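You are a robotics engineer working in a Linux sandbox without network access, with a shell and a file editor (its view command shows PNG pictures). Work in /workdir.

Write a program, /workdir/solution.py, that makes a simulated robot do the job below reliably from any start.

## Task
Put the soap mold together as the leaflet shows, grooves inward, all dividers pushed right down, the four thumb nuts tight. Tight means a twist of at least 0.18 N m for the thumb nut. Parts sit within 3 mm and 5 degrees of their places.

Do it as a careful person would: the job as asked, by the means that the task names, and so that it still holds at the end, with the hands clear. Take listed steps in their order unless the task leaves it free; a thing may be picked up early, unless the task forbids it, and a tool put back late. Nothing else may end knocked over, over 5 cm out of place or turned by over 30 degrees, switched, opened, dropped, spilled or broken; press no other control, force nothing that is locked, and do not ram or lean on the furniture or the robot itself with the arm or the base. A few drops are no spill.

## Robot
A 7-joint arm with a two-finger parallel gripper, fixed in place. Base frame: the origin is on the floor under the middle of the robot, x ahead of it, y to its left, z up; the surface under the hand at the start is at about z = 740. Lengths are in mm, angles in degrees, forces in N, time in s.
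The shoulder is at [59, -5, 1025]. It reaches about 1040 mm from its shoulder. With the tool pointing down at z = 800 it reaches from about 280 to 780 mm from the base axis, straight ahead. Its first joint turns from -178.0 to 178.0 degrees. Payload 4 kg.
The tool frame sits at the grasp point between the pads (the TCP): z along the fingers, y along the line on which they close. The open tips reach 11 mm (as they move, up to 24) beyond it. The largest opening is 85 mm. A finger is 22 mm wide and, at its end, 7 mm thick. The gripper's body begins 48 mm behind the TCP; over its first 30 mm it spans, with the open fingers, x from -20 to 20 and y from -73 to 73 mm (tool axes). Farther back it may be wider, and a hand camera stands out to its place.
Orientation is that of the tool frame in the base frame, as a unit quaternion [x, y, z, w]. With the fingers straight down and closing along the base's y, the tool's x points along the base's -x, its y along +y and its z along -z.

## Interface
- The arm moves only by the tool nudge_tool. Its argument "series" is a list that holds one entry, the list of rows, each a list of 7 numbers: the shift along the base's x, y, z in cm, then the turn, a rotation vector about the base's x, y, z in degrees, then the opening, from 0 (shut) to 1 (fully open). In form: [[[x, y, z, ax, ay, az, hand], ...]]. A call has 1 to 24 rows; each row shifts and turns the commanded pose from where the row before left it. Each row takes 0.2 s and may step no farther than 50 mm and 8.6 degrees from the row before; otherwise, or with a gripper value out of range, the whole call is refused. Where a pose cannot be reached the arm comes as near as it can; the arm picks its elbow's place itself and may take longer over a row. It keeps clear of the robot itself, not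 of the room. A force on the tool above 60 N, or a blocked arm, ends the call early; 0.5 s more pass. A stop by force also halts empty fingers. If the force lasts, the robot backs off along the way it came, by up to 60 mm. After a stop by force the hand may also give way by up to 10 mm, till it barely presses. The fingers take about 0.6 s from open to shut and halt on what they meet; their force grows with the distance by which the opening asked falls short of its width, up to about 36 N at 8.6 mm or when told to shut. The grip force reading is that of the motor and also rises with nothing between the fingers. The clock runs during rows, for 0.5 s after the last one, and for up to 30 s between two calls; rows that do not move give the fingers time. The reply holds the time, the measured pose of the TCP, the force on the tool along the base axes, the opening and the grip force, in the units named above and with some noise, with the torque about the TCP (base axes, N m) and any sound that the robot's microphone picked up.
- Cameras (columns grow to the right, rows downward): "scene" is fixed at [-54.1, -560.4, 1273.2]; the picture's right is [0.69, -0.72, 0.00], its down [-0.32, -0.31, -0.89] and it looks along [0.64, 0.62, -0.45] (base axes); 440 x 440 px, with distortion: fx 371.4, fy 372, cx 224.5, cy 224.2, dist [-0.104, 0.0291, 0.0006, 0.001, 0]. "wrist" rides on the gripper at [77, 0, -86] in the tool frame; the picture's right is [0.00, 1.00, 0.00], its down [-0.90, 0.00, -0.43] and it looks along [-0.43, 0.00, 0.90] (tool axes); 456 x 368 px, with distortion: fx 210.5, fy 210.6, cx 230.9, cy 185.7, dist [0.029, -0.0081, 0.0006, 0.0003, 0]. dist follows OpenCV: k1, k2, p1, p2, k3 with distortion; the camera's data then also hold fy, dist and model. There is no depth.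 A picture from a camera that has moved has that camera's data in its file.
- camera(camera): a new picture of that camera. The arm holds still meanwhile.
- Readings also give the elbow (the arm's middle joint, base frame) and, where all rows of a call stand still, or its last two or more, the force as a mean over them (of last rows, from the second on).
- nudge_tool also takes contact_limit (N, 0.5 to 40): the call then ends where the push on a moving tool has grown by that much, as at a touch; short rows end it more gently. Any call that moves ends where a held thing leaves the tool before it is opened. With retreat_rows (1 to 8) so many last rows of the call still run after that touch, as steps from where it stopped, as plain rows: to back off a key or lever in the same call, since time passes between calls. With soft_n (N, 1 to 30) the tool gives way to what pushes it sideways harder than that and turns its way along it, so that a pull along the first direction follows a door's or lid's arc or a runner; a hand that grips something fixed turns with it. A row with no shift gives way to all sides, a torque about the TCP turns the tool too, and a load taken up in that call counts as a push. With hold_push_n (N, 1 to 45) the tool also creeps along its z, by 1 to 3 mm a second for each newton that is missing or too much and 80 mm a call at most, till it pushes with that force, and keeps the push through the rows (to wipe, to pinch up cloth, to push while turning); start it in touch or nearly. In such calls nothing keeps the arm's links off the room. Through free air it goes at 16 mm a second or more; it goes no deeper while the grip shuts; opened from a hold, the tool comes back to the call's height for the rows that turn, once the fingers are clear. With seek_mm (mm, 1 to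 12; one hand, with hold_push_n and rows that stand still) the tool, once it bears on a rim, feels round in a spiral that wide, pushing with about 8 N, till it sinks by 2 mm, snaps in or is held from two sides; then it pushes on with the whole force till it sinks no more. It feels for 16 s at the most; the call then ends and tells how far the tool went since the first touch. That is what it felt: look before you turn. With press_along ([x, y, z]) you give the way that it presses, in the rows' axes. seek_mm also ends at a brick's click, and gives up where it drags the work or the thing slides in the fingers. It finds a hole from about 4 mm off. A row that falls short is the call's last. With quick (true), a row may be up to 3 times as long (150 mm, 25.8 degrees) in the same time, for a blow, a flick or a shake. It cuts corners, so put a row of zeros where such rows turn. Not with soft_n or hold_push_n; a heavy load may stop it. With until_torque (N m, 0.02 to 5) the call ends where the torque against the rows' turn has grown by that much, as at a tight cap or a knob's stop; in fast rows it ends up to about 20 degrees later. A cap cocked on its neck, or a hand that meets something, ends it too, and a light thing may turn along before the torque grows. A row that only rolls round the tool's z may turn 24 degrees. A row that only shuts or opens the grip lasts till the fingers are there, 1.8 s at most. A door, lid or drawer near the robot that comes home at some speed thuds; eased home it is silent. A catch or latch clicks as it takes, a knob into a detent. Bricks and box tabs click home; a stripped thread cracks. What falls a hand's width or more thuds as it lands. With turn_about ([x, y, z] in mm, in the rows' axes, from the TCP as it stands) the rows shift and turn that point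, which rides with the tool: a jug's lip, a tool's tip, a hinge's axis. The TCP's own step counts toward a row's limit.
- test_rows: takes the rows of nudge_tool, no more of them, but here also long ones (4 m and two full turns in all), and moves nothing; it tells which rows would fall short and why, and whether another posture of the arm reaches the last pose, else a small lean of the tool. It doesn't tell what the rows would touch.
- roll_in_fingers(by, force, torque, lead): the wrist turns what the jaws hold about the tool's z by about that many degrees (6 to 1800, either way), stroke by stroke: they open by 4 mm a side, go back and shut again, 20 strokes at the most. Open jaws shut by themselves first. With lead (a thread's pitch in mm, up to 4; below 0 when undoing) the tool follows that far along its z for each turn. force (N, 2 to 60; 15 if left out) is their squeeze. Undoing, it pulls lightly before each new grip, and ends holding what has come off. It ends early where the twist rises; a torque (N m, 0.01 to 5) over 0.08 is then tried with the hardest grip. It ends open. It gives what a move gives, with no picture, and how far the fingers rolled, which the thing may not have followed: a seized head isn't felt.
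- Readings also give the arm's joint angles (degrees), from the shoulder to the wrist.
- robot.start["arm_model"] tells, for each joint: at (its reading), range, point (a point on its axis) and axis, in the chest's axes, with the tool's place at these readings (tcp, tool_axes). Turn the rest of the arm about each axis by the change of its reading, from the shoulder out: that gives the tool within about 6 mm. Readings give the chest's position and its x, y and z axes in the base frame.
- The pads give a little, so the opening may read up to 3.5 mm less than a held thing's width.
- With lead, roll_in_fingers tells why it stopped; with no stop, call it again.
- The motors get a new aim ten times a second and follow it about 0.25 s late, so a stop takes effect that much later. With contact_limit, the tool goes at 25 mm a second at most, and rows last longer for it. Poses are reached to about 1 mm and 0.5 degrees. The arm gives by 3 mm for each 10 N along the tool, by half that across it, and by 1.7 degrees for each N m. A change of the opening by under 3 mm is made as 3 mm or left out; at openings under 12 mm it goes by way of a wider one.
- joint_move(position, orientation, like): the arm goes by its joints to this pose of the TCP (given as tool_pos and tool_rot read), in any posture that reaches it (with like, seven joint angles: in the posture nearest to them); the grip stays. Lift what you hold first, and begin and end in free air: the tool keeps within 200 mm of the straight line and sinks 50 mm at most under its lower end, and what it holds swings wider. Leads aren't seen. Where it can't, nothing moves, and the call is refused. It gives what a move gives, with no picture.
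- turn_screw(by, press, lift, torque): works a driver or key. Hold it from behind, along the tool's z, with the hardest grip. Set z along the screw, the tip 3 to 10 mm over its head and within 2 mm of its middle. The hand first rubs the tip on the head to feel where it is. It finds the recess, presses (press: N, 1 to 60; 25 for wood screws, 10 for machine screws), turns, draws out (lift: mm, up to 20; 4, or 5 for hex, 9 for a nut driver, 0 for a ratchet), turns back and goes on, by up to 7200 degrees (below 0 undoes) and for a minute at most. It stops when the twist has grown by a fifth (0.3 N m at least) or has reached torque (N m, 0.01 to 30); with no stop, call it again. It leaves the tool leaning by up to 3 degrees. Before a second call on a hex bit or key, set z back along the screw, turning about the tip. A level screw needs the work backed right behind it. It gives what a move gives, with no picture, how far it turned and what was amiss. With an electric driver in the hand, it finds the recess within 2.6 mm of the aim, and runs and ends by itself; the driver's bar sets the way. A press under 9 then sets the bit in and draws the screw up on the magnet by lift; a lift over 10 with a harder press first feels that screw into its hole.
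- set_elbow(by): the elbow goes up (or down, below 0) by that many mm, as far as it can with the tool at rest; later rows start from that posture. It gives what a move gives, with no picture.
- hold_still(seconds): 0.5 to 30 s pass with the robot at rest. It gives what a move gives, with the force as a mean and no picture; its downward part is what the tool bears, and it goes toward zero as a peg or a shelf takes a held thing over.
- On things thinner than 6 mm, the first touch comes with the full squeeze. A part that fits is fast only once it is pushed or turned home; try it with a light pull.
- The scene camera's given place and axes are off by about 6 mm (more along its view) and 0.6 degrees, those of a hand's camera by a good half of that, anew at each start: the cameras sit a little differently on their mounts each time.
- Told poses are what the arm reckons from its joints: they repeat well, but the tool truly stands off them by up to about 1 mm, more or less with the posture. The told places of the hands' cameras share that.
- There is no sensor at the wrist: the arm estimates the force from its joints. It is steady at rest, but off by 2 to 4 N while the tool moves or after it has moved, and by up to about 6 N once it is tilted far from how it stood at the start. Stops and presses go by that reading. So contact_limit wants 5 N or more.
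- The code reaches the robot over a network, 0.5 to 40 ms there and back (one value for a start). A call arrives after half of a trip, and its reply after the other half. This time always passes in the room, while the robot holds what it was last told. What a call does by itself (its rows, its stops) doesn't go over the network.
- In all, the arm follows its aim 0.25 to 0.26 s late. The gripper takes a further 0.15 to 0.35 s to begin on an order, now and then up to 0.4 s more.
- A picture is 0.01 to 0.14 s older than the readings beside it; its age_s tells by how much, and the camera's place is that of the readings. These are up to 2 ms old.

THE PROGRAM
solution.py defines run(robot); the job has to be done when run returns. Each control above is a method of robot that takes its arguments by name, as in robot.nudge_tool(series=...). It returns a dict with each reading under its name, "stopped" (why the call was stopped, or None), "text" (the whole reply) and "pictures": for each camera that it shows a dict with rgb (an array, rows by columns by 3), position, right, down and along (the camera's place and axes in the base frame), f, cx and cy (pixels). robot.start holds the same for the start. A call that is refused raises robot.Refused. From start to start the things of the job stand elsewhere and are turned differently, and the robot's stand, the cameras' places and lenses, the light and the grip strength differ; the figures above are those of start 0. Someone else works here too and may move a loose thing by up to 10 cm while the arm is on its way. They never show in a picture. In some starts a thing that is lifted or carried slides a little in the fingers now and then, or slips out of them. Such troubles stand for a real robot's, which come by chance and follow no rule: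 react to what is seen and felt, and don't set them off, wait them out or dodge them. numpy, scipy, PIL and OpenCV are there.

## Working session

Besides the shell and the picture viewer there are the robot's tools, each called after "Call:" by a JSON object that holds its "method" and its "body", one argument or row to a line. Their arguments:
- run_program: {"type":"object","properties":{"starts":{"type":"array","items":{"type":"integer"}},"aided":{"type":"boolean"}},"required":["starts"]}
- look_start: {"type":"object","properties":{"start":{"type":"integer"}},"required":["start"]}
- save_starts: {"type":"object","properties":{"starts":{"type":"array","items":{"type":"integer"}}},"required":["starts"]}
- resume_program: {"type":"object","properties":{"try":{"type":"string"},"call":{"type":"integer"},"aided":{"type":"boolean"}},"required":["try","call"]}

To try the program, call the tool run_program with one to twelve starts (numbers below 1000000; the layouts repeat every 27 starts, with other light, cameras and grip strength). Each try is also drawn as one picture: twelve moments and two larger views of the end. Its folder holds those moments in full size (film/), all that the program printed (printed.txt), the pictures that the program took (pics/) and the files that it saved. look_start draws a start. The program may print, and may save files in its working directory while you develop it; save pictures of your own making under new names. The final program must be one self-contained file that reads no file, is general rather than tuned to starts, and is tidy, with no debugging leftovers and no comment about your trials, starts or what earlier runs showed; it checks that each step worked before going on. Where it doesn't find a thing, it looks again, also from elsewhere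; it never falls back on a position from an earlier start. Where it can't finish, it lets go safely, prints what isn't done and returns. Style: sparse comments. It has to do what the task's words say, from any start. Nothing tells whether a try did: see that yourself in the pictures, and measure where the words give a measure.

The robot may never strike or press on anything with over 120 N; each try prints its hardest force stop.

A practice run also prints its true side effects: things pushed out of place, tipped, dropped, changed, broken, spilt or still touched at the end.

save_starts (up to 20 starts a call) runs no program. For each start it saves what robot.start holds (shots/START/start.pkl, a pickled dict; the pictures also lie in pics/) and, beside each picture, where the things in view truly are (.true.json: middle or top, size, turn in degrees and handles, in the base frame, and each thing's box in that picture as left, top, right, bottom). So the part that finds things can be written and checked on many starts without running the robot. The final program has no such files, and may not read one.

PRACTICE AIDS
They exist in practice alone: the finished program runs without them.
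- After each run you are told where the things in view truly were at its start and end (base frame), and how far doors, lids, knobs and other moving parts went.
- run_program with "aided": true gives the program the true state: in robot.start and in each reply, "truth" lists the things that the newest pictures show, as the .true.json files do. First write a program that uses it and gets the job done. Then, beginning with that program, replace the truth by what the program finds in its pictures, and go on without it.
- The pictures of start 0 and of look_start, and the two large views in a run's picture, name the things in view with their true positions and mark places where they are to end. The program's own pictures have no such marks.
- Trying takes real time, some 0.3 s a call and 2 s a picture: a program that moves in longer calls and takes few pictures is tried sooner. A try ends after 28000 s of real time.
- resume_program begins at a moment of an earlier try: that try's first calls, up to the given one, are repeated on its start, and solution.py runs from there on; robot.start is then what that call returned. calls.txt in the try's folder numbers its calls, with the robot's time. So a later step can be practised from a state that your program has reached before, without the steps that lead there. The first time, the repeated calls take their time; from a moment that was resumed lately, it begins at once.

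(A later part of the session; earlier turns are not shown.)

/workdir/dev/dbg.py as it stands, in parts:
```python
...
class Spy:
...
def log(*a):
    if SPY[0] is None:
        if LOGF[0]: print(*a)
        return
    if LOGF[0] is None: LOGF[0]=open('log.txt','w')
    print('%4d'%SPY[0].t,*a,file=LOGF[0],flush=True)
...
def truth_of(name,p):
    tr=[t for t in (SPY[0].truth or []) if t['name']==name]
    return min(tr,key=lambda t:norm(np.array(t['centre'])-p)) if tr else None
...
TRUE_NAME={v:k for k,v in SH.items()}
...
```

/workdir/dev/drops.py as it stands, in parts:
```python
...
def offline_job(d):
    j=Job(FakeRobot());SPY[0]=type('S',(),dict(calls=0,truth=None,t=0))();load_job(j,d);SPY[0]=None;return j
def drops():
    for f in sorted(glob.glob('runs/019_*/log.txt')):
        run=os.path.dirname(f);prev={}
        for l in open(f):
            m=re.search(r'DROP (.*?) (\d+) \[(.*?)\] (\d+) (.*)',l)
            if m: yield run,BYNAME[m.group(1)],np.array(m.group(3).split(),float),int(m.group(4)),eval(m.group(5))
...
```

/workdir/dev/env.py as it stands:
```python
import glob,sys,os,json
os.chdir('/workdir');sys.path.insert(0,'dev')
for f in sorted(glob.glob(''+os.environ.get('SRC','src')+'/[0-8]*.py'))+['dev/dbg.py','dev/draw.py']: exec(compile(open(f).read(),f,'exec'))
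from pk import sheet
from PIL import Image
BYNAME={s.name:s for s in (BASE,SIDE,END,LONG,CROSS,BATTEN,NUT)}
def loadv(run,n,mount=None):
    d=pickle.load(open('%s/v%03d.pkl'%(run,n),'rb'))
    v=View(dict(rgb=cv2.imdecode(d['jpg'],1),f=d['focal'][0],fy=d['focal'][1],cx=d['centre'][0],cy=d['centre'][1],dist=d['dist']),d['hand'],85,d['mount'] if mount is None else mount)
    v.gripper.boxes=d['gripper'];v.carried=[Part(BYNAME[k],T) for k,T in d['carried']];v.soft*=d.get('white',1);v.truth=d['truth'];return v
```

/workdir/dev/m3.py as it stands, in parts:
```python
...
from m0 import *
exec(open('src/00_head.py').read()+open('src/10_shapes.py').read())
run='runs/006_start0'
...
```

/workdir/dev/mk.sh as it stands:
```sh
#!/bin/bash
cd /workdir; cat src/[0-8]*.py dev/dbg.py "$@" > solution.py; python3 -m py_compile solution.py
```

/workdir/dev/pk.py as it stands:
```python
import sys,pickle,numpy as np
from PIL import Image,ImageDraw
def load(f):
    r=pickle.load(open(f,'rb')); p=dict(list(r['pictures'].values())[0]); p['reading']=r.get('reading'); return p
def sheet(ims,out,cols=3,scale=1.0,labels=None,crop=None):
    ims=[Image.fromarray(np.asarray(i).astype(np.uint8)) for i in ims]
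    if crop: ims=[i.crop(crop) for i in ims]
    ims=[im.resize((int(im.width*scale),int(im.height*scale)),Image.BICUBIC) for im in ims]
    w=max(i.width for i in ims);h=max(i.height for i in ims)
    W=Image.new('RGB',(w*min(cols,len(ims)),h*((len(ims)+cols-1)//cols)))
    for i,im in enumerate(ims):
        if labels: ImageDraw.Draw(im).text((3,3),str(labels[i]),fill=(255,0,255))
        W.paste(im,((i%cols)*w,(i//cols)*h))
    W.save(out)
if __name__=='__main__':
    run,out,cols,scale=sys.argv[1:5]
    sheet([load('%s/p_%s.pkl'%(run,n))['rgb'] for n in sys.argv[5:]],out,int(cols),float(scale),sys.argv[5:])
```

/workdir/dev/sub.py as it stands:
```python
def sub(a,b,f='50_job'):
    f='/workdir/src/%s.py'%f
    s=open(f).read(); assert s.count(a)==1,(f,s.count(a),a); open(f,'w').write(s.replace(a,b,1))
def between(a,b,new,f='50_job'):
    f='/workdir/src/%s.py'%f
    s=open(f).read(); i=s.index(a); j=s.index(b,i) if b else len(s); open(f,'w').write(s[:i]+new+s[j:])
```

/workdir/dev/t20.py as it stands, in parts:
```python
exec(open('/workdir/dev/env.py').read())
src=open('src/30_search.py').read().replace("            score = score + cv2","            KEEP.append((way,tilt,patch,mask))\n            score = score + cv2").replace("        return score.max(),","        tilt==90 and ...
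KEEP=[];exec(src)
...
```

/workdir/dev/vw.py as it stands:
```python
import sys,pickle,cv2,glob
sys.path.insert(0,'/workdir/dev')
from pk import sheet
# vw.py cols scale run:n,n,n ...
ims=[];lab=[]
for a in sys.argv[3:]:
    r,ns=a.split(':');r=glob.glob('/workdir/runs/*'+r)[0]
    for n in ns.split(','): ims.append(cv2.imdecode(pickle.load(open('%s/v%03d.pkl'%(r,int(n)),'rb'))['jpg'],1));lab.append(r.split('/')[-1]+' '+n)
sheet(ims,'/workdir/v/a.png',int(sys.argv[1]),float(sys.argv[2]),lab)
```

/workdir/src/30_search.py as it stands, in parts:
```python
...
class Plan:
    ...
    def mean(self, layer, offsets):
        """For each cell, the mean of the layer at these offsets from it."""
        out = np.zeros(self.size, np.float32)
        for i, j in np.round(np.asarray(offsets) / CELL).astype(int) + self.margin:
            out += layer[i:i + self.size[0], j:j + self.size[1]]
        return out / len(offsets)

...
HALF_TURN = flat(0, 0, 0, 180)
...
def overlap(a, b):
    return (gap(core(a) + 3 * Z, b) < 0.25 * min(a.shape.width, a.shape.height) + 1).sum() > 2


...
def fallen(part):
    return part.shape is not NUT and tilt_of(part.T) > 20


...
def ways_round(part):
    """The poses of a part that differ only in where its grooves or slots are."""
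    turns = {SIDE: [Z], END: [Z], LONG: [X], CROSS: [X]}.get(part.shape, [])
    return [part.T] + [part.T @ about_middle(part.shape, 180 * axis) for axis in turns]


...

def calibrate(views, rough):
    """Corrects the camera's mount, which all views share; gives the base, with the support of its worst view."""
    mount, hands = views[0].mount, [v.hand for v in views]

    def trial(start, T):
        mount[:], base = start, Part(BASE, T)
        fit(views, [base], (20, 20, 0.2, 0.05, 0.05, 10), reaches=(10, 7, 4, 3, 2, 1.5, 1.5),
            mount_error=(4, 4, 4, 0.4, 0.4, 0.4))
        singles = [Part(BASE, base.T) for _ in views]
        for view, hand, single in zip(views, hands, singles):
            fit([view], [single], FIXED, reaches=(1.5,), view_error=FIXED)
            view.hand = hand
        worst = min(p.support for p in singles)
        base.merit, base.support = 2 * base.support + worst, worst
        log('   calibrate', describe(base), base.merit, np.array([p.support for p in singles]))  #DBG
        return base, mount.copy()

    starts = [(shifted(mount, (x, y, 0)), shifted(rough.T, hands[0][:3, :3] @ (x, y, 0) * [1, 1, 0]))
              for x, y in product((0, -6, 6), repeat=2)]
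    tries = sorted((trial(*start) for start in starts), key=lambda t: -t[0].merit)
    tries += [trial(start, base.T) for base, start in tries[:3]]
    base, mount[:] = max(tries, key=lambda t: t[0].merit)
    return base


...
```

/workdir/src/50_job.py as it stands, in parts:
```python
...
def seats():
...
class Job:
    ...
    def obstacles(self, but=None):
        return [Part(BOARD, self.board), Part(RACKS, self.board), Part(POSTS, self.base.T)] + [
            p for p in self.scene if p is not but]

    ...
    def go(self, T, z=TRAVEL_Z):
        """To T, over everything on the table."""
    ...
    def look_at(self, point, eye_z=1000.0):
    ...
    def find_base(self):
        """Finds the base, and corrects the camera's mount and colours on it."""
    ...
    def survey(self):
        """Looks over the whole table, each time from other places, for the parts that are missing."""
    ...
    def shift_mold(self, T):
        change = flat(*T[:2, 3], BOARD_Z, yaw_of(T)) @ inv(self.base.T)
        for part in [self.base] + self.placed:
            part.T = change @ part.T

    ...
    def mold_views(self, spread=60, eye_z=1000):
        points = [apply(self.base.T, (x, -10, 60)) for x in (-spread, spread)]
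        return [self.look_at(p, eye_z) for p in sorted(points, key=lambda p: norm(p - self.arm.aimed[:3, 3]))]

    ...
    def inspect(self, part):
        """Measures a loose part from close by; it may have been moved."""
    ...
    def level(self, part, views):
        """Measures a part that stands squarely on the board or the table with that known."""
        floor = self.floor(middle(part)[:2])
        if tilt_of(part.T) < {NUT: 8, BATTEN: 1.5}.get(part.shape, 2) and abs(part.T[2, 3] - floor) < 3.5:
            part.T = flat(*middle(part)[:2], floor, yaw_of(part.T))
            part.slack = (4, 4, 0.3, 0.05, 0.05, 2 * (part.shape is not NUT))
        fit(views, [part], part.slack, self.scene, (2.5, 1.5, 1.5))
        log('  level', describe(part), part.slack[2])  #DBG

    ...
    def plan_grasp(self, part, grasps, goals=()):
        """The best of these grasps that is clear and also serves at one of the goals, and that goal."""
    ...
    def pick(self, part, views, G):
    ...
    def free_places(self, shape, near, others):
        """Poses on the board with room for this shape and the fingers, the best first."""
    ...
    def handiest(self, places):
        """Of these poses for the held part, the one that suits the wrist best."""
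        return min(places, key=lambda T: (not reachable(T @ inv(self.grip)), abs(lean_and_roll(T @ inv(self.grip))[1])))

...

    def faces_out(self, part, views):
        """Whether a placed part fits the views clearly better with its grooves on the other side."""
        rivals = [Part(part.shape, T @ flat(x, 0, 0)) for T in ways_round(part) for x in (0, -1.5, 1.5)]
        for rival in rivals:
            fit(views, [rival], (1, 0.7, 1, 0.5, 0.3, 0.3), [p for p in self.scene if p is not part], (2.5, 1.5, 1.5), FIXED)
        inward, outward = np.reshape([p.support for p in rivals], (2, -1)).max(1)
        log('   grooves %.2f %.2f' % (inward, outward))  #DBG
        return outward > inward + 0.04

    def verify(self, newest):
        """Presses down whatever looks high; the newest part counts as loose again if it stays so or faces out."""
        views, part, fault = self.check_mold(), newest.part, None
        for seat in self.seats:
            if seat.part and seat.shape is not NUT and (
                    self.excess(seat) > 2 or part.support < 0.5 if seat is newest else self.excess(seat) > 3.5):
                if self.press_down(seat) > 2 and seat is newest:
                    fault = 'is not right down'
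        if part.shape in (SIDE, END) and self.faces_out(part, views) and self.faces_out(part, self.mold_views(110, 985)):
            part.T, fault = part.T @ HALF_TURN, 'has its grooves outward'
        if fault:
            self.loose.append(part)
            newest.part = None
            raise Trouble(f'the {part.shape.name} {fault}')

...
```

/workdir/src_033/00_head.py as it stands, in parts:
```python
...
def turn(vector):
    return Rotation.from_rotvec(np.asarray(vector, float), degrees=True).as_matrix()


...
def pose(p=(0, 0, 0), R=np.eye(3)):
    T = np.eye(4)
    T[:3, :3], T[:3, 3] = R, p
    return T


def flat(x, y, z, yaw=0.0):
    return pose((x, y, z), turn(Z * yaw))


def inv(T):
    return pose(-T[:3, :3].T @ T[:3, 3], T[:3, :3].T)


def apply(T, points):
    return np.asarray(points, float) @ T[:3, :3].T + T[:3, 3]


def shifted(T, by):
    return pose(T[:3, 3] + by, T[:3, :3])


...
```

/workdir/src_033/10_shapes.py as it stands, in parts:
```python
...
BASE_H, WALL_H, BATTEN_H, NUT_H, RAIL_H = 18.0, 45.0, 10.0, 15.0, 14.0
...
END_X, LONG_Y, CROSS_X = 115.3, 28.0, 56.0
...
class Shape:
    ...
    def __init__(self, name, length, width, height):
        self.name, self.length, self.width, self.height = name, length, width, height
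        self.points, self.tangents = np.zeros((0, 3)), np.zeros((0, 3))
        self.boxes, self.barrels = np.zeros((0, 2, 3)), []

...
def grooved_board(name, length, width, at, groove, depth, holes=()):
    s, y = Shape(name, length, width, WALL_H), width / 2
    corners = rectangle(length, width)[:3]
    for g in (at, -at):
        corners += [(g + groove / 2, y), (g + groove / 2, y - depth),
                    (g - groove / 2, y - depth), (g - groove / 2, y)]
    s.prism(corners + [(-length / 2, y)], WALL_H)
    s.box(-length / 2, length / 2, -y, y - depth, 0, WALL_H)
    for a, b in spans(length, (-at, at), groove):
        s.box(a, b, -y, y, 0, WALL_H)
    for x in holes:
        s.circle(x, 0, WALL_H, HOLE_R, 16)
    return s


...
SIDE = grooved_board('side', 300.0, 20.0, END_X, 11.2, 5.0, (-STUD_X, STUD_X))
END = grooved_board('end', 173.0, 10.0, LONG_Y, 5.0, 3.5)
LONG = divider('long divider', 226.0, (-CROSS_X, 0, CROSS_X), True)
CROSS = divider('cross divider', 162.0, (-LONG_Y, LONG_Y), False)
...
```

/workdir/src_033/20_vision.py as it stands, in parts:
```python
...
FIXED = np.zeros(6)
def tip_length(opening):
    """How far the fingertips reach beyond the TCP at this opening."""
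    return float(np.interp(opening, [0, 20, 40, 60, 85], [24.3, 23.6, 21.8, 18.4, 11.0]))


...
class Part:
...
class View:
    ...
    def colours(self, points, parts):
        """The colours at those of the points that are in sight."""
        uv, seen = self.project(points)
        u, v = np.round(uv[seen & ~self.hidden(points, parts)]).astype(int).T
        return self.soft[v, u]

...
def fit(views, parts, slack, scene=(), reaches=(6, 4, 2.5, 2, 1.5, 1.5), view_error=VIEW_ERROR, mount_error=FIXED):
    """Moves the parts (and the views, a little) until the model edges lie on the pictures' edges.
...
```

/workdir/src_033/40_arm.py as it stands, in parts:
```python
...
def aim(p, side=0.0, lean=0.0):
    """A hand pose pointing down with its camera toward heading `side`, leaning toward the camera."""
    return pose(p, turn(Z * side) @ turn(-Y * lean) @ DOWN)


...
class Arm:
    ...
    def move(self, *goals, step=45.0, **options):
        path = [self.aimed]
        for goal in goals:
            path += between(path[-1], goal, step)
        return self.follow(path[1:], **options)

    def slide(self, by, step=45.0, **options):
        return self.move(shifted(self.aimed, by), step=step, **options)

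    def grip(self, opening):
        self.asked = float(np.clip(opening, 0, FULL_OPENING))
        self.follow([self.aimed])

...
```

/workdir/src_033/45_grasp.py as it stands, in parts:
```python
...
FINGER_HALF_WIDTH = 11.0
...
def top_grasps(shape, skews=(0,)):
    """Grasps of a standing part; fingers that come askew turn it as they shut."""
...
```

```bash
cd /workdir && cat dev/g6.py dev/g7.py dev/drops.py; python3 dev/vw.py 2 1.5 034_start514:41,42,47,48
```

```text
exec(open('/workdir/dev/drops.py').read())
def cases():
  for f in sorted(glob.glob('runs/%s_*/log.txt'%sys.argv[1])):
    run=os.path.dirname(f);last=None
    for l in open(f):
        m=re.search(r'=== seat (\d+) (.*?) call (\d+)',l)
        if m: job='%s/job_%s_%s.pkl'%(run,m.group(1),m.group(3))
        m=re.search(r'DROPPED \[.*?\] (.*?) \[(.*?)\] yaw (\S+) rp \[(.*?)\]',l)
        if m: yield run,job,Part(BYNAME[m.group(1)],pose(np.array(m.group(2).split(),float),turn(Z*float(m.group(3)))@turn(np.r_[np.array(m.group(4).split(),float),0])))
for run,job,p in cases():
    j=offline_job(pickle.load(open(job,'rb')));j.held=None;j.loose.append(p);t0=time.time()
    s='%s %s tilt %.0f at %s'%(run[5:],p.shape.name[:5],tilt_of(p.T),np.round(apply(inv(j.base.T),middle(p))))
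    if j.graspable(p): continue
    try:
        H,way=j.plan_push(p);p.T=shifted(p.T,way-15*unit(way));s+=' push %s lean %.0f -> %s'%(np.round(way@j.base.T[:3,:3]),norm(lean_and_roll(H)[0]),j.graspable(p))
    except Trouble as e: s+=' STUCK'
    print(s,'%.1fs'%(time.time()-t0),flush=True)
exec(open('/workdir/dev/drops.py').read())
seen=set()
for run in sorted(glob.glob('runs/017_start*')):
    out=[]
    for i in range(15):
        fs=glob.glob('%s/job_%d*.pkl'%(run,i));fs=[f for f in fs if re.search(r'job_%d(_\d+)?\.pkl'%i,f)]
        if not fs: continue
        j=offline_job(pickle.load(open(fs[0],'rb')));seat=j.seats[i];j.held=None
        if j.missing(seat.shape)>0 or seat.part: continue
        p=j.next_loose(seat);goal=j.base.T@seat.T
        if i==1 and j.pull_needed(): continue
        if p.shape is NUT: G=j.plan_nut_grasp(p);out.append('n%d'%G.opening if G else 'NONE')
        else:
            G=j.plan_grasp(p,top_grasps(p.shape),[goal] if p.shape in (SIDE,END) else [goal,goal@HALF_TURN])[0]
            out.append('%.0f/%.0f'%(G.cost,G.opening-p.shape.width) if G else 'NONE')
    print(run[5:],*out)
exec(open('/workdir/dev/env.py').read())
import re
class FakeRobot:
    def __init__(s): s.start=pickle.load(open('shots/0/start.pkl','rb'))
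def offline_job(d):
    j=Job(FakeRobot());SPY[0]=type('S',(),dict(calls=0,truth=None,t=0))();load_job(j,d);SPY[0]=None;return j
def drops():
    for f in sorted(glob.glob('runs/019_*/log.txt')):
        run=os.path.dirname(f);prev={}
        for l in open(f):
            m=re.search(r'DROP (.*?) (\d+) \[(.*?)\] (\d+) (.*)',l)
            if m: yield run,BYNAME[m.group(1)],np.array(m.group(3).split(),float),int(m.group(4)),eval(m.group(5))
def load_drop(run,n):
    j=offline_job(pickle.load(open('%s/job_drop%d.pkl'%(run,n),'rb')))
    return j,[loadv(run,n+k) for k in range(4)]
def drops21(pat='runs/02[1-9]_*/log.txt'):
    for f in sorted(glob.glob(pat)):
        run=os.path.dirname(f);vs=[];job=None
        for l in open(f):
            m=re.search(r'=== seat (\d+) (.*?) call (\d+)',l)
            if m: job='%s/job_%s_%s.pkl'%(run,m.group(1),m.group(3));shape=BYNAME[m.group(2)]
            m=re.search(r'view (\d+) call',l)
            if m: vs.append(int(m.group(1)))
            m=re.search(r'DROPPED \[(.*?)\]',l)
            if m: yield run,shape,np.array(m.group(1).split(),float),vs[-4:],job
def load21(run,ns,job):
    j=offline_job(pickle.load(open(job,'rb')));j.held=None;views=[loadv(run,n) for n in ns]
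    tr={}
    for v in views:
        for t in v.truth or []: tr[(t['name'],tuple(t['centre']))]=t
    return j,views,list(tr.values())
```

View /workdir/v/a.png

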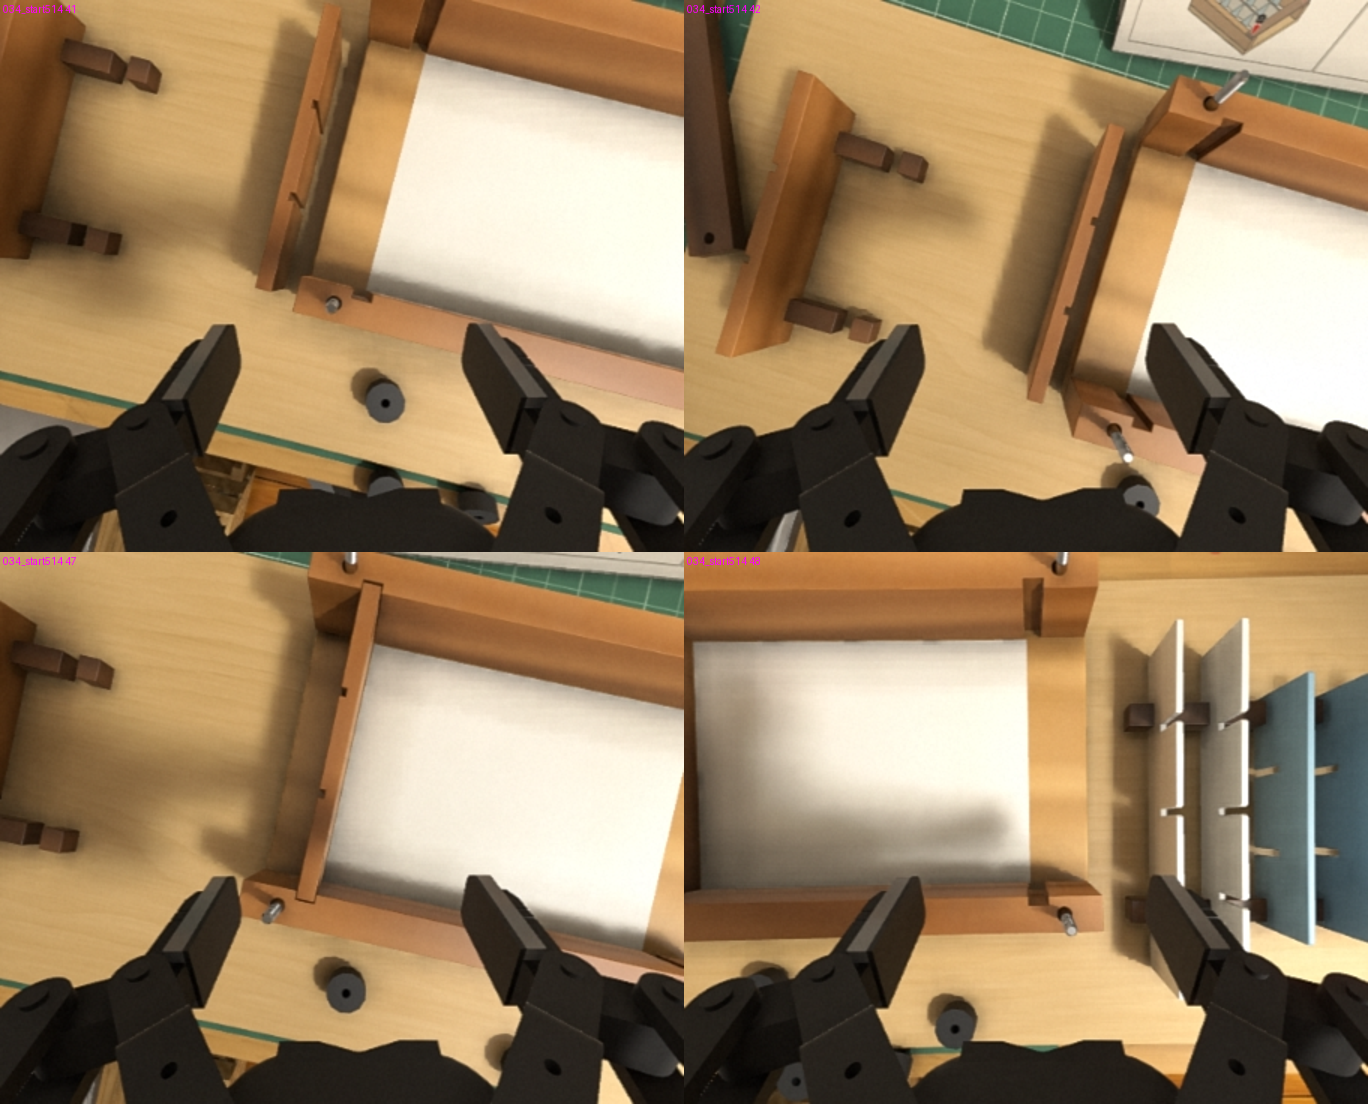

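```bash
cd /workdir && cat > dev/w1.py <<'EOF'
exec(open('/workdir/dev/drops.py').read())
def cases(pat):
  for f in sorted(glob.glob(pat)):
    run=os.path.dirname(f);vs=[];job=None;seat=None;base=None
    for l in open(f):
        m=re.search(r'=== seat (\d+) (.*?) call (\d+)',l)
        if m: job='%s/job_%s_%s.pkl'%(run,m.group(1),m.group(3));seat=int(m.group(1))
        m=re.search(r'view (\d+) call',l)
        if m: vs.append(int(m.group(1)))
        m=re.search(r'base base \[(.*?)\] yaw (\S+)',l)
        if m: base=flat(*np.array(m.group(1).split(),float),float(m.group(2)))
        m=re.search(r'level (side|end) \[(.*?)\] yaw (\S+) rp \[(.*?)\]',l)
        if m: yield 'L',run,job,seat,base,vs[-2:],Part(BYNAME[m.group(1)],pose(np.array(m.group(2).split(),float),turn(Z*float(m.group(3)))@turn(np.r_[np.array(m.group(4).split(),float),0]))),l
        if 'grooves 0' in l: yield 'V',run,job,seat,base,vs[-2:],None,l
def notch(part,view,scene):
    s=part.shape;at,gw,d={SIDE:(END_X,11.2,5),END:(LONG_Y,5,3.5)}[s];y=s.width/2-d/2+0.2;out=[]
    for x in (-at,at):
        c=view.colours(apply(part.T,[(x+k*(gw/2+3.5),y,WALL_H+0.3) for k in (0,-1,1)]),scene)
        if len(c)==3: out.append(np.log(c[0]+5).mean()-np.log(c[1:]+5).mean())
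    return out
if __name__=='__main__':
  k,m=int(sys.argv[1]),int(sys.argv[2]);res=[]
  for i,(kind,run,job,seat,base,ns,p,l) in enumerate(c for pat in ('runs/02[4]_*/log.txt','runs/03[134]_*/log.txt') for c in cases(pat)):
    if i%m!=k: continue
    j=offline_job(pickle.load(open(job,'rb')));j.held=None;views=[loadv(run,n) for n in ns]
    if base is not None: j.shift_mold(base)
    if kind=='V': p=Part(j.seats[seat].shape,j.base.T@j.seats[seat].T)
    if fallen(p): continue
    scene=[q for q in j.scene if not overlap(q,p) and not overlap(p,q)]
    row=[]
    for v in views:
        r=[]
        for T in ways_round(p):
            q=max((Part(p.shape,T@flat(x,0,0)) for x in (0,)),key=lambda q:fit([v],[q],(1.5,1.5,0.5,0.3,0.3,0.5),scene,(3,2,1.5,1.5),FIXED) or q.support)
            r.append((q.support,q.seen,notch(q,v,scene)))
        row.append(r)
    res.append((kind,run[5:],ns,p.shape.name,row,l.strip()))
  pickle.dump(res,open('/tmp/w1_%d.pkl'%k,'wb'))
EOF
(python3 dev/w1.py 0 2 & python3 dev/w1.py 1 2; wait); cat > /tmp/t2.py <<'EOF'
import pickle,numpy as np
res=sum((pickle.load(open('/tmp/w1_%d.pkl'%k,'rb')) for k in (0,1)),[])
print(len(res))
def a(row): 
    w=np.array([min(r[0][1],r[1][1]) for r in row])+1e-6;return sum(wi*(r[0][0]-r[1][0]) for wi,r in zip(w,row))/w.sum()
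def c(row):
    A=[abs(x) for r in row for x in r[0][2]];B=[abs(x) for r in row for x in r[1][2]]
    return (np.mean(A) if A else 0)-(np.mean(B) if B else 0)
for kind in 'LV':
  for sh in ('side','end'):
    R=[r for r in res if r[0]==kind and r[3]==sh]
    print(kind,sh,len(R),'support',np.round(np.percentile([a(r[4]) for r in R],[0,2,5,25,50]),2),'notch',np.round(np.percentile([c(r[4]) for r in R],[0,2,5,25,50]),2))
for r in sorted(res,key=lambda r:a(r[4]))[:12]+sorted(res,key=lambda r:c(r[4]))[:12]: print(r[:4],'%.2f %.2f'%(a(r[4]),c(r[4])),r[5][:60])
EOF
python3 /tmp/t2.py
```

```text
366
L side 102 support [0.07 0.09 0.1  0.12 0.15] notch [0.17 0.19 0.22 0.36 0.89]
L end 98 support [-0.13  0.04  0.1   0.13  0.15] notch [-0.66  0.23  0.25  0.32  0.55]
V side 84 support [-0.03  0.01  0.04  0.07  0.1 ] notch [-0.07  0.04  0.1   0.38  0.72]
V end 82 support [-0.25 -0.04  0.06  0.15  0.2 ] notch [-0.85 -0.04  0.34  0.44  0.61]
('V', '034_start514', [45, 46], 'end') -0.25 -0.37 345    grooves 0.46 0.77
('V', '034_start514', [47, 48], 'end') -0.17 -0.85 350    grooves 0.64 0.67
('L', '034_start514', [41, 42], 'end') -0.13 -0.66 280   level end [539.5 267.7 749.2] yaw 0.27 rp [0.1 0.1] su
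('V', '024_start27', [47, 48], 'side') -0.03 0.18 311    grooves 0.96 0.87
('L', '031_start35', [60, 61], 'end') -0.02 0.15 384   level end [636.  -17.1 767. ] yaw 0.05 rp [ 0. -0.] su
('V', '024_start33', [41, 42], 'side') -0.01 -0.07 304    grooves 0.93 0.91
('V', '031_start39', [25, 26], 'side') 0.01 0.60 186    grooves 0.88 0.80
('V', '031_start38', [38, 39], 'side') 0.03 0.40 283    grooves 0.89 0.82
('V', '034_start517', [25, 26], 'side') 0.04 0.44 188    grooves 0.95 0.89
('V', '033_start506', [41, 42], 'side') 0.04 0.06 315    grooves 0.96 0.90
('V', '024_start30', [35, 36], 'side') 0.04 0.24 252    grooves 0.95 0.90
('L', '034_start518', [42, 43], 'end') 0.04 0.39 291   level end [576.9 182.1 793.9] yaw -2.69 rp [ 0.1 17.3]
('V', '034_start514', [47, 48], 'end') -0.17 -0.85 350    grooves 0.64 0.67
('L', '034_start514', [41, 42], 'end') -0.13 -0.66 280   level end [539.5 267.7 749.2] yaw 0.27 rp [0.1 0.1] su
('V', '034_start514', [45, 46], 'end') -0.25 -0.37 345    grooves 0.46 0.77
('V', '024_start33', [41, 42], 'side') -0.01 -0.07 304    grooves 0.93 0.91
('V', '033_start508', [25, 26], 'side') 0.09 0.01 185    grooves 0.96 0.86
('V', '033_start506', [41, 42], 'side') 0.04 0.06 315    grooves 0.96 0.90
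('V', '031_start43', [38, 39], 'side') 0.08 0.06 282    grooves 0.91 0.82
('V', '031_start37', [38, 39], 'side') 0.06 0.10 284    grooves 0.96 0.89
('V', '031_start44', [25, 26], 'side') 0.09 0.14 194    grooves 0.94 0.84
('L', '031_start35', [60, 61], 'end') -0.02 0.15 384   level end [636.  -17.1 767. ] yaw 0.05 rp [ 0. -0.] su
('V', '033_start503', [25, 26], 'side') 0.05 0.15 187    grooves 0.91 0.84
('V', '033_start507', [60, 61], 'end') 0.06 0.17 495    grooves 0.64 0.59
```

```bash
cd /workdir && python3 - <<'EOF'
exec(open('dev/sub.py').read())
sub("self.boxes, self.barrels = np.zeros((0, 2, 3)), []","self.boxes, self.barrels, self.notches = np.zeros((0, 2, 3)), [], []",'10_shapes')
sub("""(g - groove / 2, y - depth), (g - groove / 2, y)]
""","""(g - groove / 2, y - depth), (g - groove / 2, y)]
        s.notches.append([(g + k * (groove / 2 + 3.5), y - depth / 2 + 0.2, WALL_H + 0.3) for k in (0, -1, 1)])
""",'10_shapes')
sub('''def calibrate(views, rough):''','''def facing(part, views, scene):
    """How much better the views, each on its own, show a board's grooves where they are taken to be than opposite."""
    scene, score, weight = [p for p in scene if p is not part], 0.0, 1e-6
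    for view in views:
        rivals = [Part(part.shape, T) for T in ways_round(part)]
        for rival in rivals:
            fit([view], [rival], (1.5, 1.5, 0.5, 0.3, 0.3, 0.5), scene, (3, 2, 1.5, 1.5), FIXED)
            lights = [np.log(view.colours(apply(rival.T, notch), scene) + 5).mean(1) for notch in part.shape.notches]
            rival.merit = rival.support + 0.12 * sum(abs(c[0] - c[1:].mean()) for c in lights if len(c) == 3)
        seen = min(p.seen for p in rivals)
        score, weight = score + seen * (rivals[0].merit - rivals[1].merit), weight + seen
    log('   facing %.2f' % (score / weight))  #DBG
    return score / weight


def calibrate(views, rough):''','30_search')
between('    def faces_out(self','    def verify(self','')
sub("""        if part.shape in (SIDE, END) and self.faces_out(part, views) and self.faces_out(part, self.mold_views(110, 985)):
""","""        if (part.shape.notches and facing(part, views, self.scene) < 0
                and facing(part, views + self.mold_views(110, 985), self.scene) < -0.06):
""")
sub("""        fit(views, [part], part.slack, self.scene, (2.5, 1.5, 1.5))
        log('  level'""","""        if part.shape.notches and not fallen(part) and facing(part, views, self.scene) < 0:
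            part.T = part.T @ HALF_TURN
        fit(views, [part], part.slack, self.scene, (2.5, 1.5, 1.5))
        log('  level'""")
EOF
tail -30 runs/034_start508/log.txt | cut -c1-150; grep -n -m3 -A14 "PUSH" runs/034_start508/log.txt | cut -c1-200 | head -40
```

```text
1828       view 251 call 886
1830       view 252 call 888
1830   track mold [599.5 104.6 749. ] yaw -90.19 rp [0. 0.] sup 0.40/1002 | true d [-0.5  0.6 -3.7] yaw -90 tilt 0 moved [ 0.22 -1.69 -0.    0.01  0. 
1830     cand mold [602.7 104.4 752.4] yaw -90.20 rp [0.1 0. ] sup 0.40/2312 | true d [2.6 0.3 3.4] yaw -90 tilt 0
1830     cand mold [790.4 103.  748. ] yaw -90.59 rp [0. 0.] sup 0.31/1368 | true d [190.4  -1.   -1. ] yaw -90 tilt 0
1830     cand mold [415.9 106.8 749.4] yaw -90.27 rp [0. 0.] sup 0.24/739 | true d [-184.1    2.8    0.4] yaw -90 tilt 0
1830     cand mold [599.1 105.6 750. ] yaw -90.25 rp [0. 0.] sup 0.40/2377 | true d [-0.9  1.6  1. ] yaw -90 tilt 0
1830     cand mold [603.7 127.7 748.6] yaw -90.29 rp [ 0. -0.] sup 0.37/2449 | true d [ 3.7 23.7 -0.4] yaw -90 tilt 0
1830     cand mold [784.3 130.1 748.7] yaw -90.28 rp [-0. -0.] sup 0.34/1455 | true d [184.4  26.1  -0.3] yaw -90 tilt 0
1830     cand mold [602.9  78.  750.9] yaw -90.24 rp [ 0. -0.] sup 0.38/2444 | true d [  2.8 -26.    1.9] yaw -90 tilt 0
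1830     cand mold [784.7  76.1 747.8] yaw -90.06 rp [-0. -0.] sup 0.36/1401 | true d [184.7 -27.9  -1.2] yaw -90 tilt 0
1830     cand mold [601.2 135.6 749.2] yaw -88.54 rp [-0. -0.] sup 0.28/2293 | true d [ 1.2 31.6  0.2] yaw -90 tilt 0
1830     cand mold [602.3 113.  749.6] yaw -88.39 rp [0. 0.] sup 0.35/2440 | true d [2.3 9.  0.6] yaw -90 tilt 0
1830   track mold [602.6 104.2 752.5] yaw -90.20 rp [0.2 0.1] sup 0.40/2307 | true d [2.5 0.1 3.5] yaw -90 tilt 0 moved [ 0.59  1.39  3.16  0.16  0.07
1841       view 253 call 890
1843       view 254 call 892
1843   track mold [599.4 103.8 749. ] yaw -90.23 rp [ 0. -0.] sup 0.47/1039 | true d [-0.6 -0.2 -3.8] yaw -90 tilt 0 moved [ 0.95 -1.77 -0.02  0.   -0
1843     cand mold [603.7 103.7 752.8] yaw -90.34 rp [ 0.1 -0. ] sup 0.38/2308 | true d [ 3.6 -0.3  3.8] yaw -90 tilt 0
1843     cand mold [785.  104.  750.1] yaw -89.38 rp [-0.  0.] sup 0.32/1553 | true d [185.   -0.1   1.1] yaw -90 tilt 0
1843     cand mold [600.6 128.8 749.3] yaw -90.02 rp [-0.  0.] sup 0.33/2187 | true d [ 0.6 24.8  0.3] yaw -90 tilt 0
1843     cand mold [784.1 130.3 749.6] yaw -90.42 rp [0. 0.] sup 0.35/1539 | true d [184.1  26.3   0.6] yaw -90 tilt 0
1843     cand mold [603.5  63.2 752.2] yaw -90.29 rp [ 0.1 -0. ] sup 0.28/2310 | true d [  3.5 -40.8   3.2] yaw -90 tilt 0
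1843     cand mold [786.4  63.  748.9] yaw -89.05 rp [-0.  0.] sup 0.26/1551 | true d [186.4 -41.   -0.1] yaw -90 tilt 0
1843     cand mold [416.6 103.6 747.9] yaw -90.26 rp [ 0. -0.] sup 0.26/1288 | true d [-183.4   -0.4   -1.1] yaw -90 tilt 0
1843     cand mold [598.2 103.6 751.5] yaw -90.03 rp [-0.  0.] sup 0.36/2039 | true d [-1.8 -0.4  2.5] yaw -90 tilt 0
1843     cand mold [600.2 112.4 749.9] yaw -91.91 rp [-0.  0.] sup 0.34/2127 | true d [0.2 8.4 0.9] yaw -90 tilt 0
1843     cand mold [599.6 137.4 751.4] yaw -88.23 rp [0. 0.] sup 0.32/2121 | true d [-0.4 33.4  2.4] yaw -90 tilt 0
1843   track mold [603.3 103.  752.9] yaw -90.32 rp [ 0.1 -0. ] sup 0.40/2290 | true d [ 3.3 -0.9  3.9] yaw -90 tilt 0 moved [ 1.65  2.11  3.57  0.1  
1843 RETRY the mold is not in sight 
1843 TROUBLE the mold is not in sight
354: 594   PUSH cross divider [580.9 -93.5 766.3] yaw 12.89 rp [-86.8  -0.8] sup 0.85/225 | true d [-0.2 -0.6 -0.4] yaw 13 tilt 86 [29.24  6.69  0.  ] [481.25 -93.28 789.24 112.19 140.76   0.  ]
355- 599   pushed 1 [480.7 -92.9 782.9] err [-0.55  0.38 -6.34] [-0.14  0.55 -0.07] F [-0.9, -1.7, -0.2] [0.34, 0.05, 0.17] w 0.0 27.3 stopped in row 4: the force on the tool changed by as much as was
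356- 606       view 77 call 365
357- 608       view 78 call 367
358- 608   track mold [598.1  96.3 749.1] yaw -89.63 rp [0.1 0.1] sup 0.69/2595 | true d [-2.   0.2  0.1] yaw -90 tilt 0 moved [-0.08 -0.07  0.04  0.11  0.06  0.07]
359- 608    base base [598.3  96.3 749.1] yaw -89.66 rp [ 0. -0.] sup 0.67/307 | true d [-1.7  0.3  0.1] yaw -90 tilt 0
360- 608    high 1.4/0.94 -0.7/0.35 0.1/0.87 -0.0/0.86 -1.2/0.88 0.4/0.85 0.3/0.93
361- 611       view 79 call 369
362- 613       view 80 call 371
363- 613   near cross divider [580.5 -93.4 767. ] yaw 12.85 rp [-86.4  -0.6] sup 0.79/220 | true d [-0.5 -0.5  0.4] yaw 13 tilt 86 1.0
364- 613   slid cross divider [580.5 -93.4 767. ] yaw 12.85 rp [-86.4  -0.6] sup 0.79/220 | true d [-0.5 -0.5  0.4] yaw 13 tilt 86
365- 613   level cross divider [580.6 -93.5 766.1] yaw 12.86 rp [-86.3  -0.7] sup 0.85/222 | true d [-0.5 -0.6 -0.5] yaw 13 tilt 86 5
366- 613   READY cross divider [580.6 -93.5 766.1] yaw 12.86 rp [-86.3  -0.7] sup 0.85/222 | true d [-0.5 -0.6 -0.5] yaw 13 tilt 86 None False
367: 626   PUSH cross divider [580.6 -93.5 766.1] yaw 12.86 rp [-86.3  -0.7] sup 0.85/222 | true d [-0.5 -0.6 -0.5] yaw 13 tilt 86 [-6.68 29.25  0.  ] [ 584.12 -109.21  790.04  112.22  140.73    0.  ]
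368- 631   pushed 23 [578.5 -87.2 784.5] err [-5.62 22.01 -5.54] [-0.41 -0.7  -0.11] F [3.6, -10.5, -0.3] [0.18, 0.08, 0.2] w 0.0 24.1 
369- 639       view 81 call 378
370- 641       view 82 call 380
371- 641   track mold [597.6  95.3 749.1] yaw -90.32 rp [ 0.1 -0.1] sup 0.44/2586 | true d [-2.5 -8.6  0.1] yaw -90 tilt 0 moved [ 0.97 -0.76  0.05  0.09 -0.07 -0.66]
372- 641     cand mold [597.7  90.9 751.6] yaw -90.37 rp [0.3 0. ] sup 0.38/2588 | true d [ -2.5 -13.1   2.6] yaw -90 tilt 0
373- 641     cand mold [782.9  90.5 750.3] yaw -90.40 rp [-0.1  0. ] sup 0.44/802 | true d [183.  -13.5   1.3] yaw -90 tilt 0
374- 641     cand mold [600.8  60.2 748.1] yaw -90.29 rp [-0.2  0. ] sup 0.28/2519 | true d [  0.9 -43.9  -0.9] yaw -90 tilt 0
375- 641     cand mold [782.8  58.4 750.2] yaw -90.38 rp [-0.1  0. ] sup 0.40/811 | true d [182.8 -45.6   1.2] yaw -90 tilt 0
376- 641     cand mold [598.  123.6 751.4] yaw -90.26 rp [0.3 0. ] sup 0.38/2458 | true d [-2.2 19.5  2.4] yaw -90 tilt 0
377- 641     cand mold [783.1 123.  750.4] yaw -90.44 rp [-0.1  0. ] sup 0.46/785 | true d [183.1  19.    1.4] yaw -90 tilt 0
378- 641     cand mold [413.8 131.3 748.3] yaw -90.44 rp [-0.  0.] sup 0.35/520 | true d [-186.2   27.3   -0.7] yaw -90 tilt 0
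379- 641     cand mold [597.8 131.7 748.8] yaw -90.36 rp [0. 0.] sup 0.37/2457 | true d [-2.2 27.7 -0.2] yaw -90 tilt 0
380- 641     cand mold [595.1 135.1 749.1] yaw -86.60 rp [-0. -0.] sup 0.26/2405 | true d [-4.9 31.1  0.1] yaw -90 tilt 0
381- 641     cand mold [597.5  94.9 748.6] yaw -90.47 rp [-0.  0.] sup 0.44/2621 | true d [-2.5 -9.1 -0.4] yaw -90 tilt 0
--
408: 684   PUSH cross divider [575.8 -78.7 765.9] yaw 12.67 rp [-85.5  -1. ] sup 0.82/222 | true d [-0.1  0.2 -0.4] yaw 13 tilt 85 [29.27  6.58  0.  ] [476.19 -78.11 788.55 112.45 140.55   0.  ]
409- 688   pushed 3 [480.3 -77.4 782.8] err [ 4.11  0.71 -5.75] [-0.02  0.16 -0.08] F [-1.0, -0.4, -0.6] [0.18, -0.09, 0.05] w 0.0 24.3 stopped in row 5: the force on the tool changed by as much as wa
410- 695       view 89 call 399
411- 697       view 90 call 401
412- 697   track mold [597.6 104.4 748.9] yaw -90.37 rp [-0. -0.] sup 0.74/2572 | true d [-2.4  0.4 -0.1] yaw -90 tilt 0 moved [-0.01 -0.14 -0.03 -0.   -0.05 -0.05]
413- 697    base base [597.5 104.3 749. ] yaw -90.35 rp [-0.  0.] sup 0.62/300 | true d [-2.5  0.3 -0. ] yaw -90 tilt 0
414- 697    high 0.5/0.81 0.9/0.49 0.5/0.88 0.5/0.89 -0.6/0.79 -0.2/0.86 0.4/0.87
415- 700       view 91 call 403
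416- 702       view 92 call 405
417- 702   near cross divider [575.7 -78.7 766. ] yaw 12.61 rp [-85.9  -0.9] sup 0.81/227 | true d [-0.2  0.2 -0.4] yaw 13 tilt 85 1.0
418- 702   slid cross divider [575.7 -78.7 766. ] yaw 12.61 rp [-85.9  -0.9] sup 0.81/227 | true d [-0.2  0.2 -0.4] yaw 13 tilt 85
```

```bash
cd /workdir && python3 dev/vw.py 2 1.5 034_start508:79,80,253,254; grep -E "pushed|PUSH|RETRY" runs/034_start508/log.txt | tail -22 | sed -E 's/\| true d \[[^]]*\]//; s/ +/ /g' | cut -c1-200
```

```text
1431 RETRY the cross divider cannot be taken 
1500 PUSH cross divider [577.6 -79.2 767.4] yaw 12.52 rp [-85.9 -1.1] sup 0.82/221 yaw 13 tilt 85 [29.29 6.5 0. ] [477.94 -78.33 789.8 112.64 140.4 0. ]
1504 pushed 4 [481.6 -77.7 783.4] err [ 3.66 0.63 -6.4 ] [ 0.07 0.09 -0.02] F [-0.9, -2.2, 0.8] [0.49, 0.0, 0.03] w 0.0 25.0 stopped in row 5: the force on the tool changed by as much as was asked; th
1528 PUSH cross divider [577.5 -79.3 767.5] yaw 12.50 rp [-86.2 -1.1] sup 0.82/222 yaw 13 tilt 85 [43.93 9.74 0. ] [477.89 -78.43 789.91 112.66 140.38 0. ]
1533 pushed 3 [481.6 -77.1 783.2] err [ 3.71 1.33 -6.71] [0.16 0.02 0.09] F [-2.0, 0.0, 0.4] [0.3, 0.03, -0.02] w 0.0 27.7 stopped in row 5: the force on the tool changed by as much as was asked; the 
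1556 PUSH cross divider [577.6 -79.2 767.2] yaw 12.53 rp [-86.1 -1.1] sup 0.82/223 yaw 13 tilt 85 [43.93 9.76 0. ] [477.93 -78.35 789.57 112.63 140.41 0. ]
1561 pushed 3 [481.5 -77.8 783.8] err [ 3.57 0.55 -5.77] [ 0.18 -0.14 0.06] F [-0.5, -1.4, 0.6] [0.41, 0.12, 0.12] w 0.0 26.9 stopped in row 5: the force on the tool changed by as much as was asked; t
1585 PUSH cross divider [577.4 -79.1 767.3] yaw 12.52 rp [-86.5 -1.2] sup 0.83/223 yaw 13 tilt 85 [43.93 9.76 0. ] [477.76 -78.27 789.62 112.64 140.4 0. ]
1589 pushed 4 [481.6 -78. 783.2] err [ 3.84 0.27 -6.42] [-0.32 -0.04 0.14] F [-1.7, -2.4, 1.2] [0.6, -0.05, 0.12] w 0.0 27.2 stopped in row 5: the force on the tool changed by as much as was asked; th
1613 PUSH cross divider [577.5 -79.1 767.8] yaw 12.59 rp [-87.4 -1.2] sup 0.83/224 yaw 13 tilt 85 [29.28 6.54 0. ] [477.82 -78.29 789.95 112.55 140.47 0. ]
1618 pushed 3 [481.7 -76.8 785.2] err [ 3.88 1.49 -4.75] [ 0.05 0.25 -0.25] F [-1.2, -2.1, 2.6] [0.3, -0.01, 0.02] w 0.0 26.4 stopped in row 5: the force on the tool changed by as much as was asked; t
1643 PUSH cross divider [577.9 -79.2 767.2] yaw 12.52 rp [-85.9 -1.2] sup 0.83/223 yaw 13 tilt 85 [29.29 6.5 0. ] [478.26 -78.31 789.54 112.64 140.4 0. ]
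1647 pushed 3 [481.5 -77.7 782.5] err [ 3.24 0.61 -7.04] [ 0.02 -0.16 0.3 ] F [-1.0, -1.7, 1.0] [0.39, -0.05, 0.0] w 0.0 26.7 stopped in row 5: the force on the tool changed by as much as was asked; t
1656 RETRY the cross divider cannot be taken 
1677 PUSH cross divider [577.6 -79.3 767.3] yaw 12.47 rp [-86.3 -1.1] sup 0.83/220 yaw 13 tilt 85 [29.29 6.48 0. ] [477.99 -78.33 789.77 112.71 140.35 0. ]
1681 pushed 3 [481.6 -77.5 784.4] err [ 3.61 0.83 -5.37] [ 0.14 0.18 -0.04] F [-1.5, -1.6, 0.4] [0.44, 0.06, 0.14] w 0.0 24.5 stopped in row 4: the force on the tool changed by as much as was asked; t
1706 PUSH cross divider [577.8 -79.3 767.3] yaw 12.53 rp [-86. -1.2] sup 0.83/223 yaw 13 tilt 85 [29.29 6.51 0. ] [478.11 -78.41 789.55 112.63 140.41 0. ]
1710 pushed 4 [481.9 -77.2 783.1] err [ 3.79 1.21 -6.45] [-0.09 0.07 -0.19] F [0.1, -2.6, 0.1] [0.51, 0.1, -0.02] w 0.0 25.6 stopped in row 5: the force on the tool changed by as much as was asked; th
1761 PUSH cross divider [577.6 -79.1 766.6] yaw 12.56 rp [-84.9 -1.1] sup 0.82/222 yaw 13 tilt 85 [-43.92 -9.78 0. ] [ 653.86 -39.2 794.78 -167.16 -18.39 -52.7 ]
1767 pushed 45 [610.3 -49.3 803.4] err [-43.56 -10.1 8.62] [-0.58 -0.18 -0.35] F [0.2, -4.1, 0.6] [0.64, 0.2, 0.44] w 0.0 27.5 
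1800 RETRY the mold is not in sight 
1843 RETRY the mold is not in sight 
```

View /workdir/v/a.png

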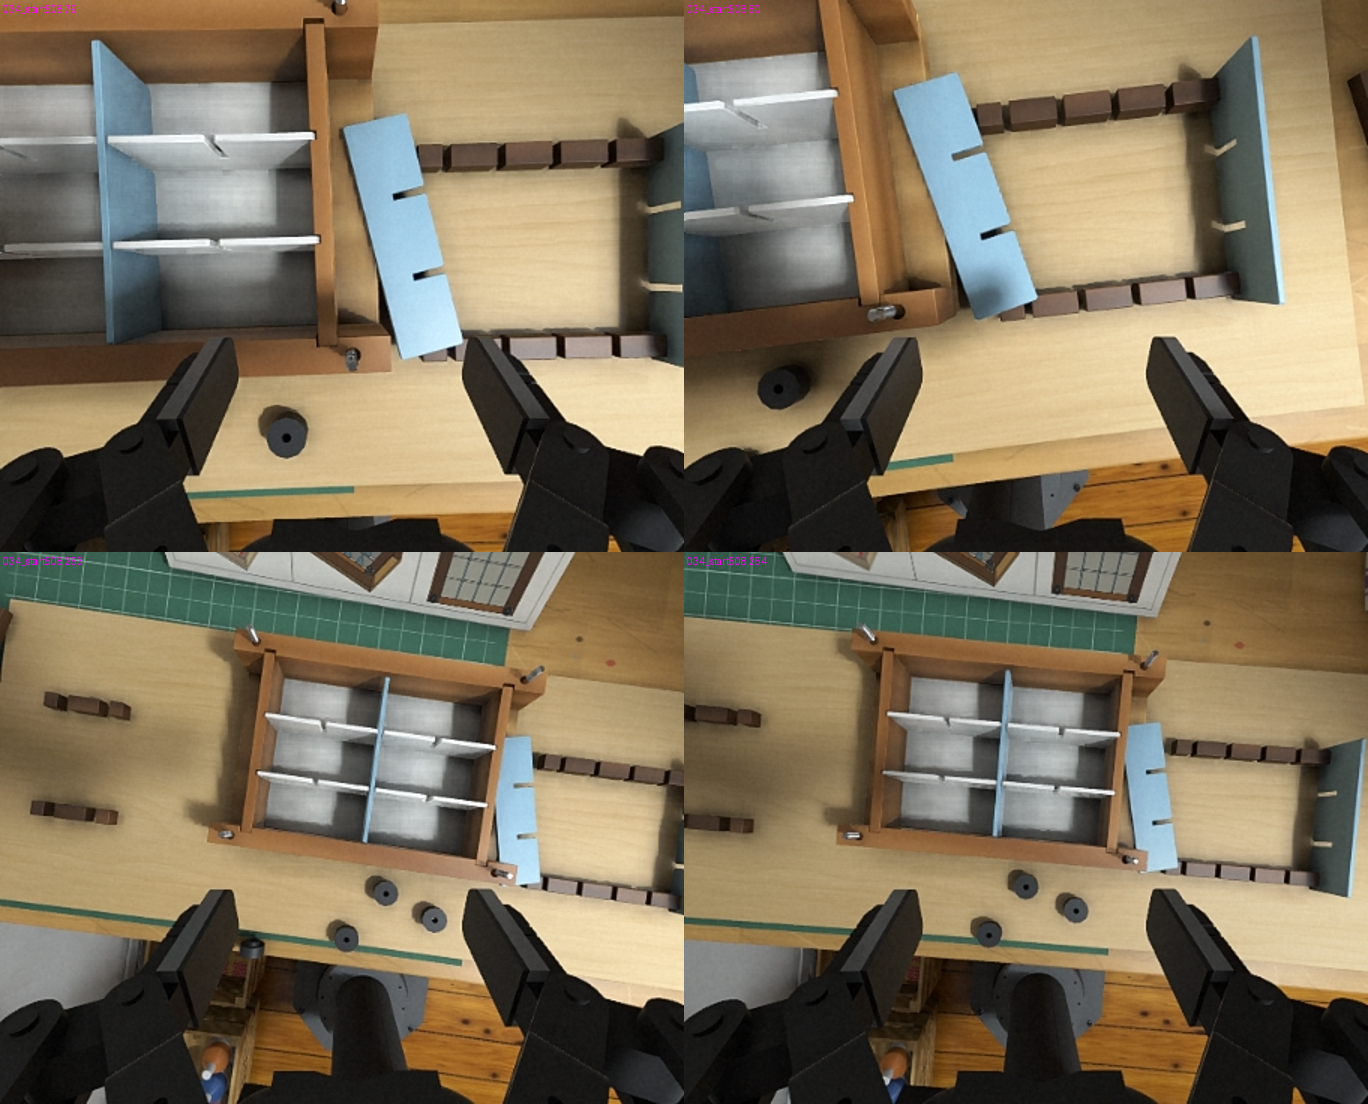

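```bash
cd /workdir && cat > dev/e18.py <<'EOF'

def run(robot):
    robot=Spy(robot); job=Job(robot);arm=job.arm
    job.find_base();job.survey()
    shape=(LONG,CROSS,END)[int(sum(robot.start['tool_pos'])*10)%3]
    part,views=job.inspect(next(p for p in job.loose if p.shape is shape))
    G,_=job.plan_grasp(part,top_grasps(shape));job.pick(part,views,G)
    place=min(job.free_places(shape,apply(job.board,(-250,-120,0)),job.obstacles())[:1],key=lambda T:0)
    place=job.handiest([job.board@flat(-290,-130,0,y) for y in (0,180)])
    place=shifted(place,Z*3)@pose(R=turn(X*30*np.sign(place[0,1])*-1))
    job.go(shifted(place,Z*40)@inv(job.grip));arm.slide(-Z*38,step=5,contact_limit=7)
    job.held=None;arm.grip(40);arm.slide(Z*60)
    def where():
        job.look_at(np.r_[place[:2,3],760]);t=truth_of(TRUE_NAME[shape],np.r_[place[:2,3],750]);return np.array(t['centre']),t['yaw'],t['tilt']
    c,yaw,tilt=where();print(shape.name,c,yaw,tilt)
    for opening,lean,press,way in ((0,0,0,(0,30)),(0,0,3,(0,-30)),(0,30,1,(0,30)),(0,30,1,(-20,0)),(0,30,1,(20,0)),(40,0,1,(0,-30)),(40,30,1,(0,30))):
        arm.asked=opening
        T=aim(c+Z*(shape.width/2),0,lean);T=shifted(T,Z*FINGER_HALF_WIDTH*abs(T[2,0]))@flat(0,0,-tip_length(opening))
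        job.go(shifted(T,Z*20));s=arm.move(shifted(T,-Z*8),step=4,contact_limit=6);arm.slide(-Z*press);F=arm.force
        s2=arm.slide((*way,0),step=5);F2=arm.force;arm.slide(Z*40)
        c2,yaw2,tilt=where();print(opening,lean,press,way,'->',c2-c,yaw2-yaw,'F',F,F2,bool(s),s2);c,yaw=c2,yaw2
EOF
dev/mk.sh dev/e18.py
```

```text
(no output)
```

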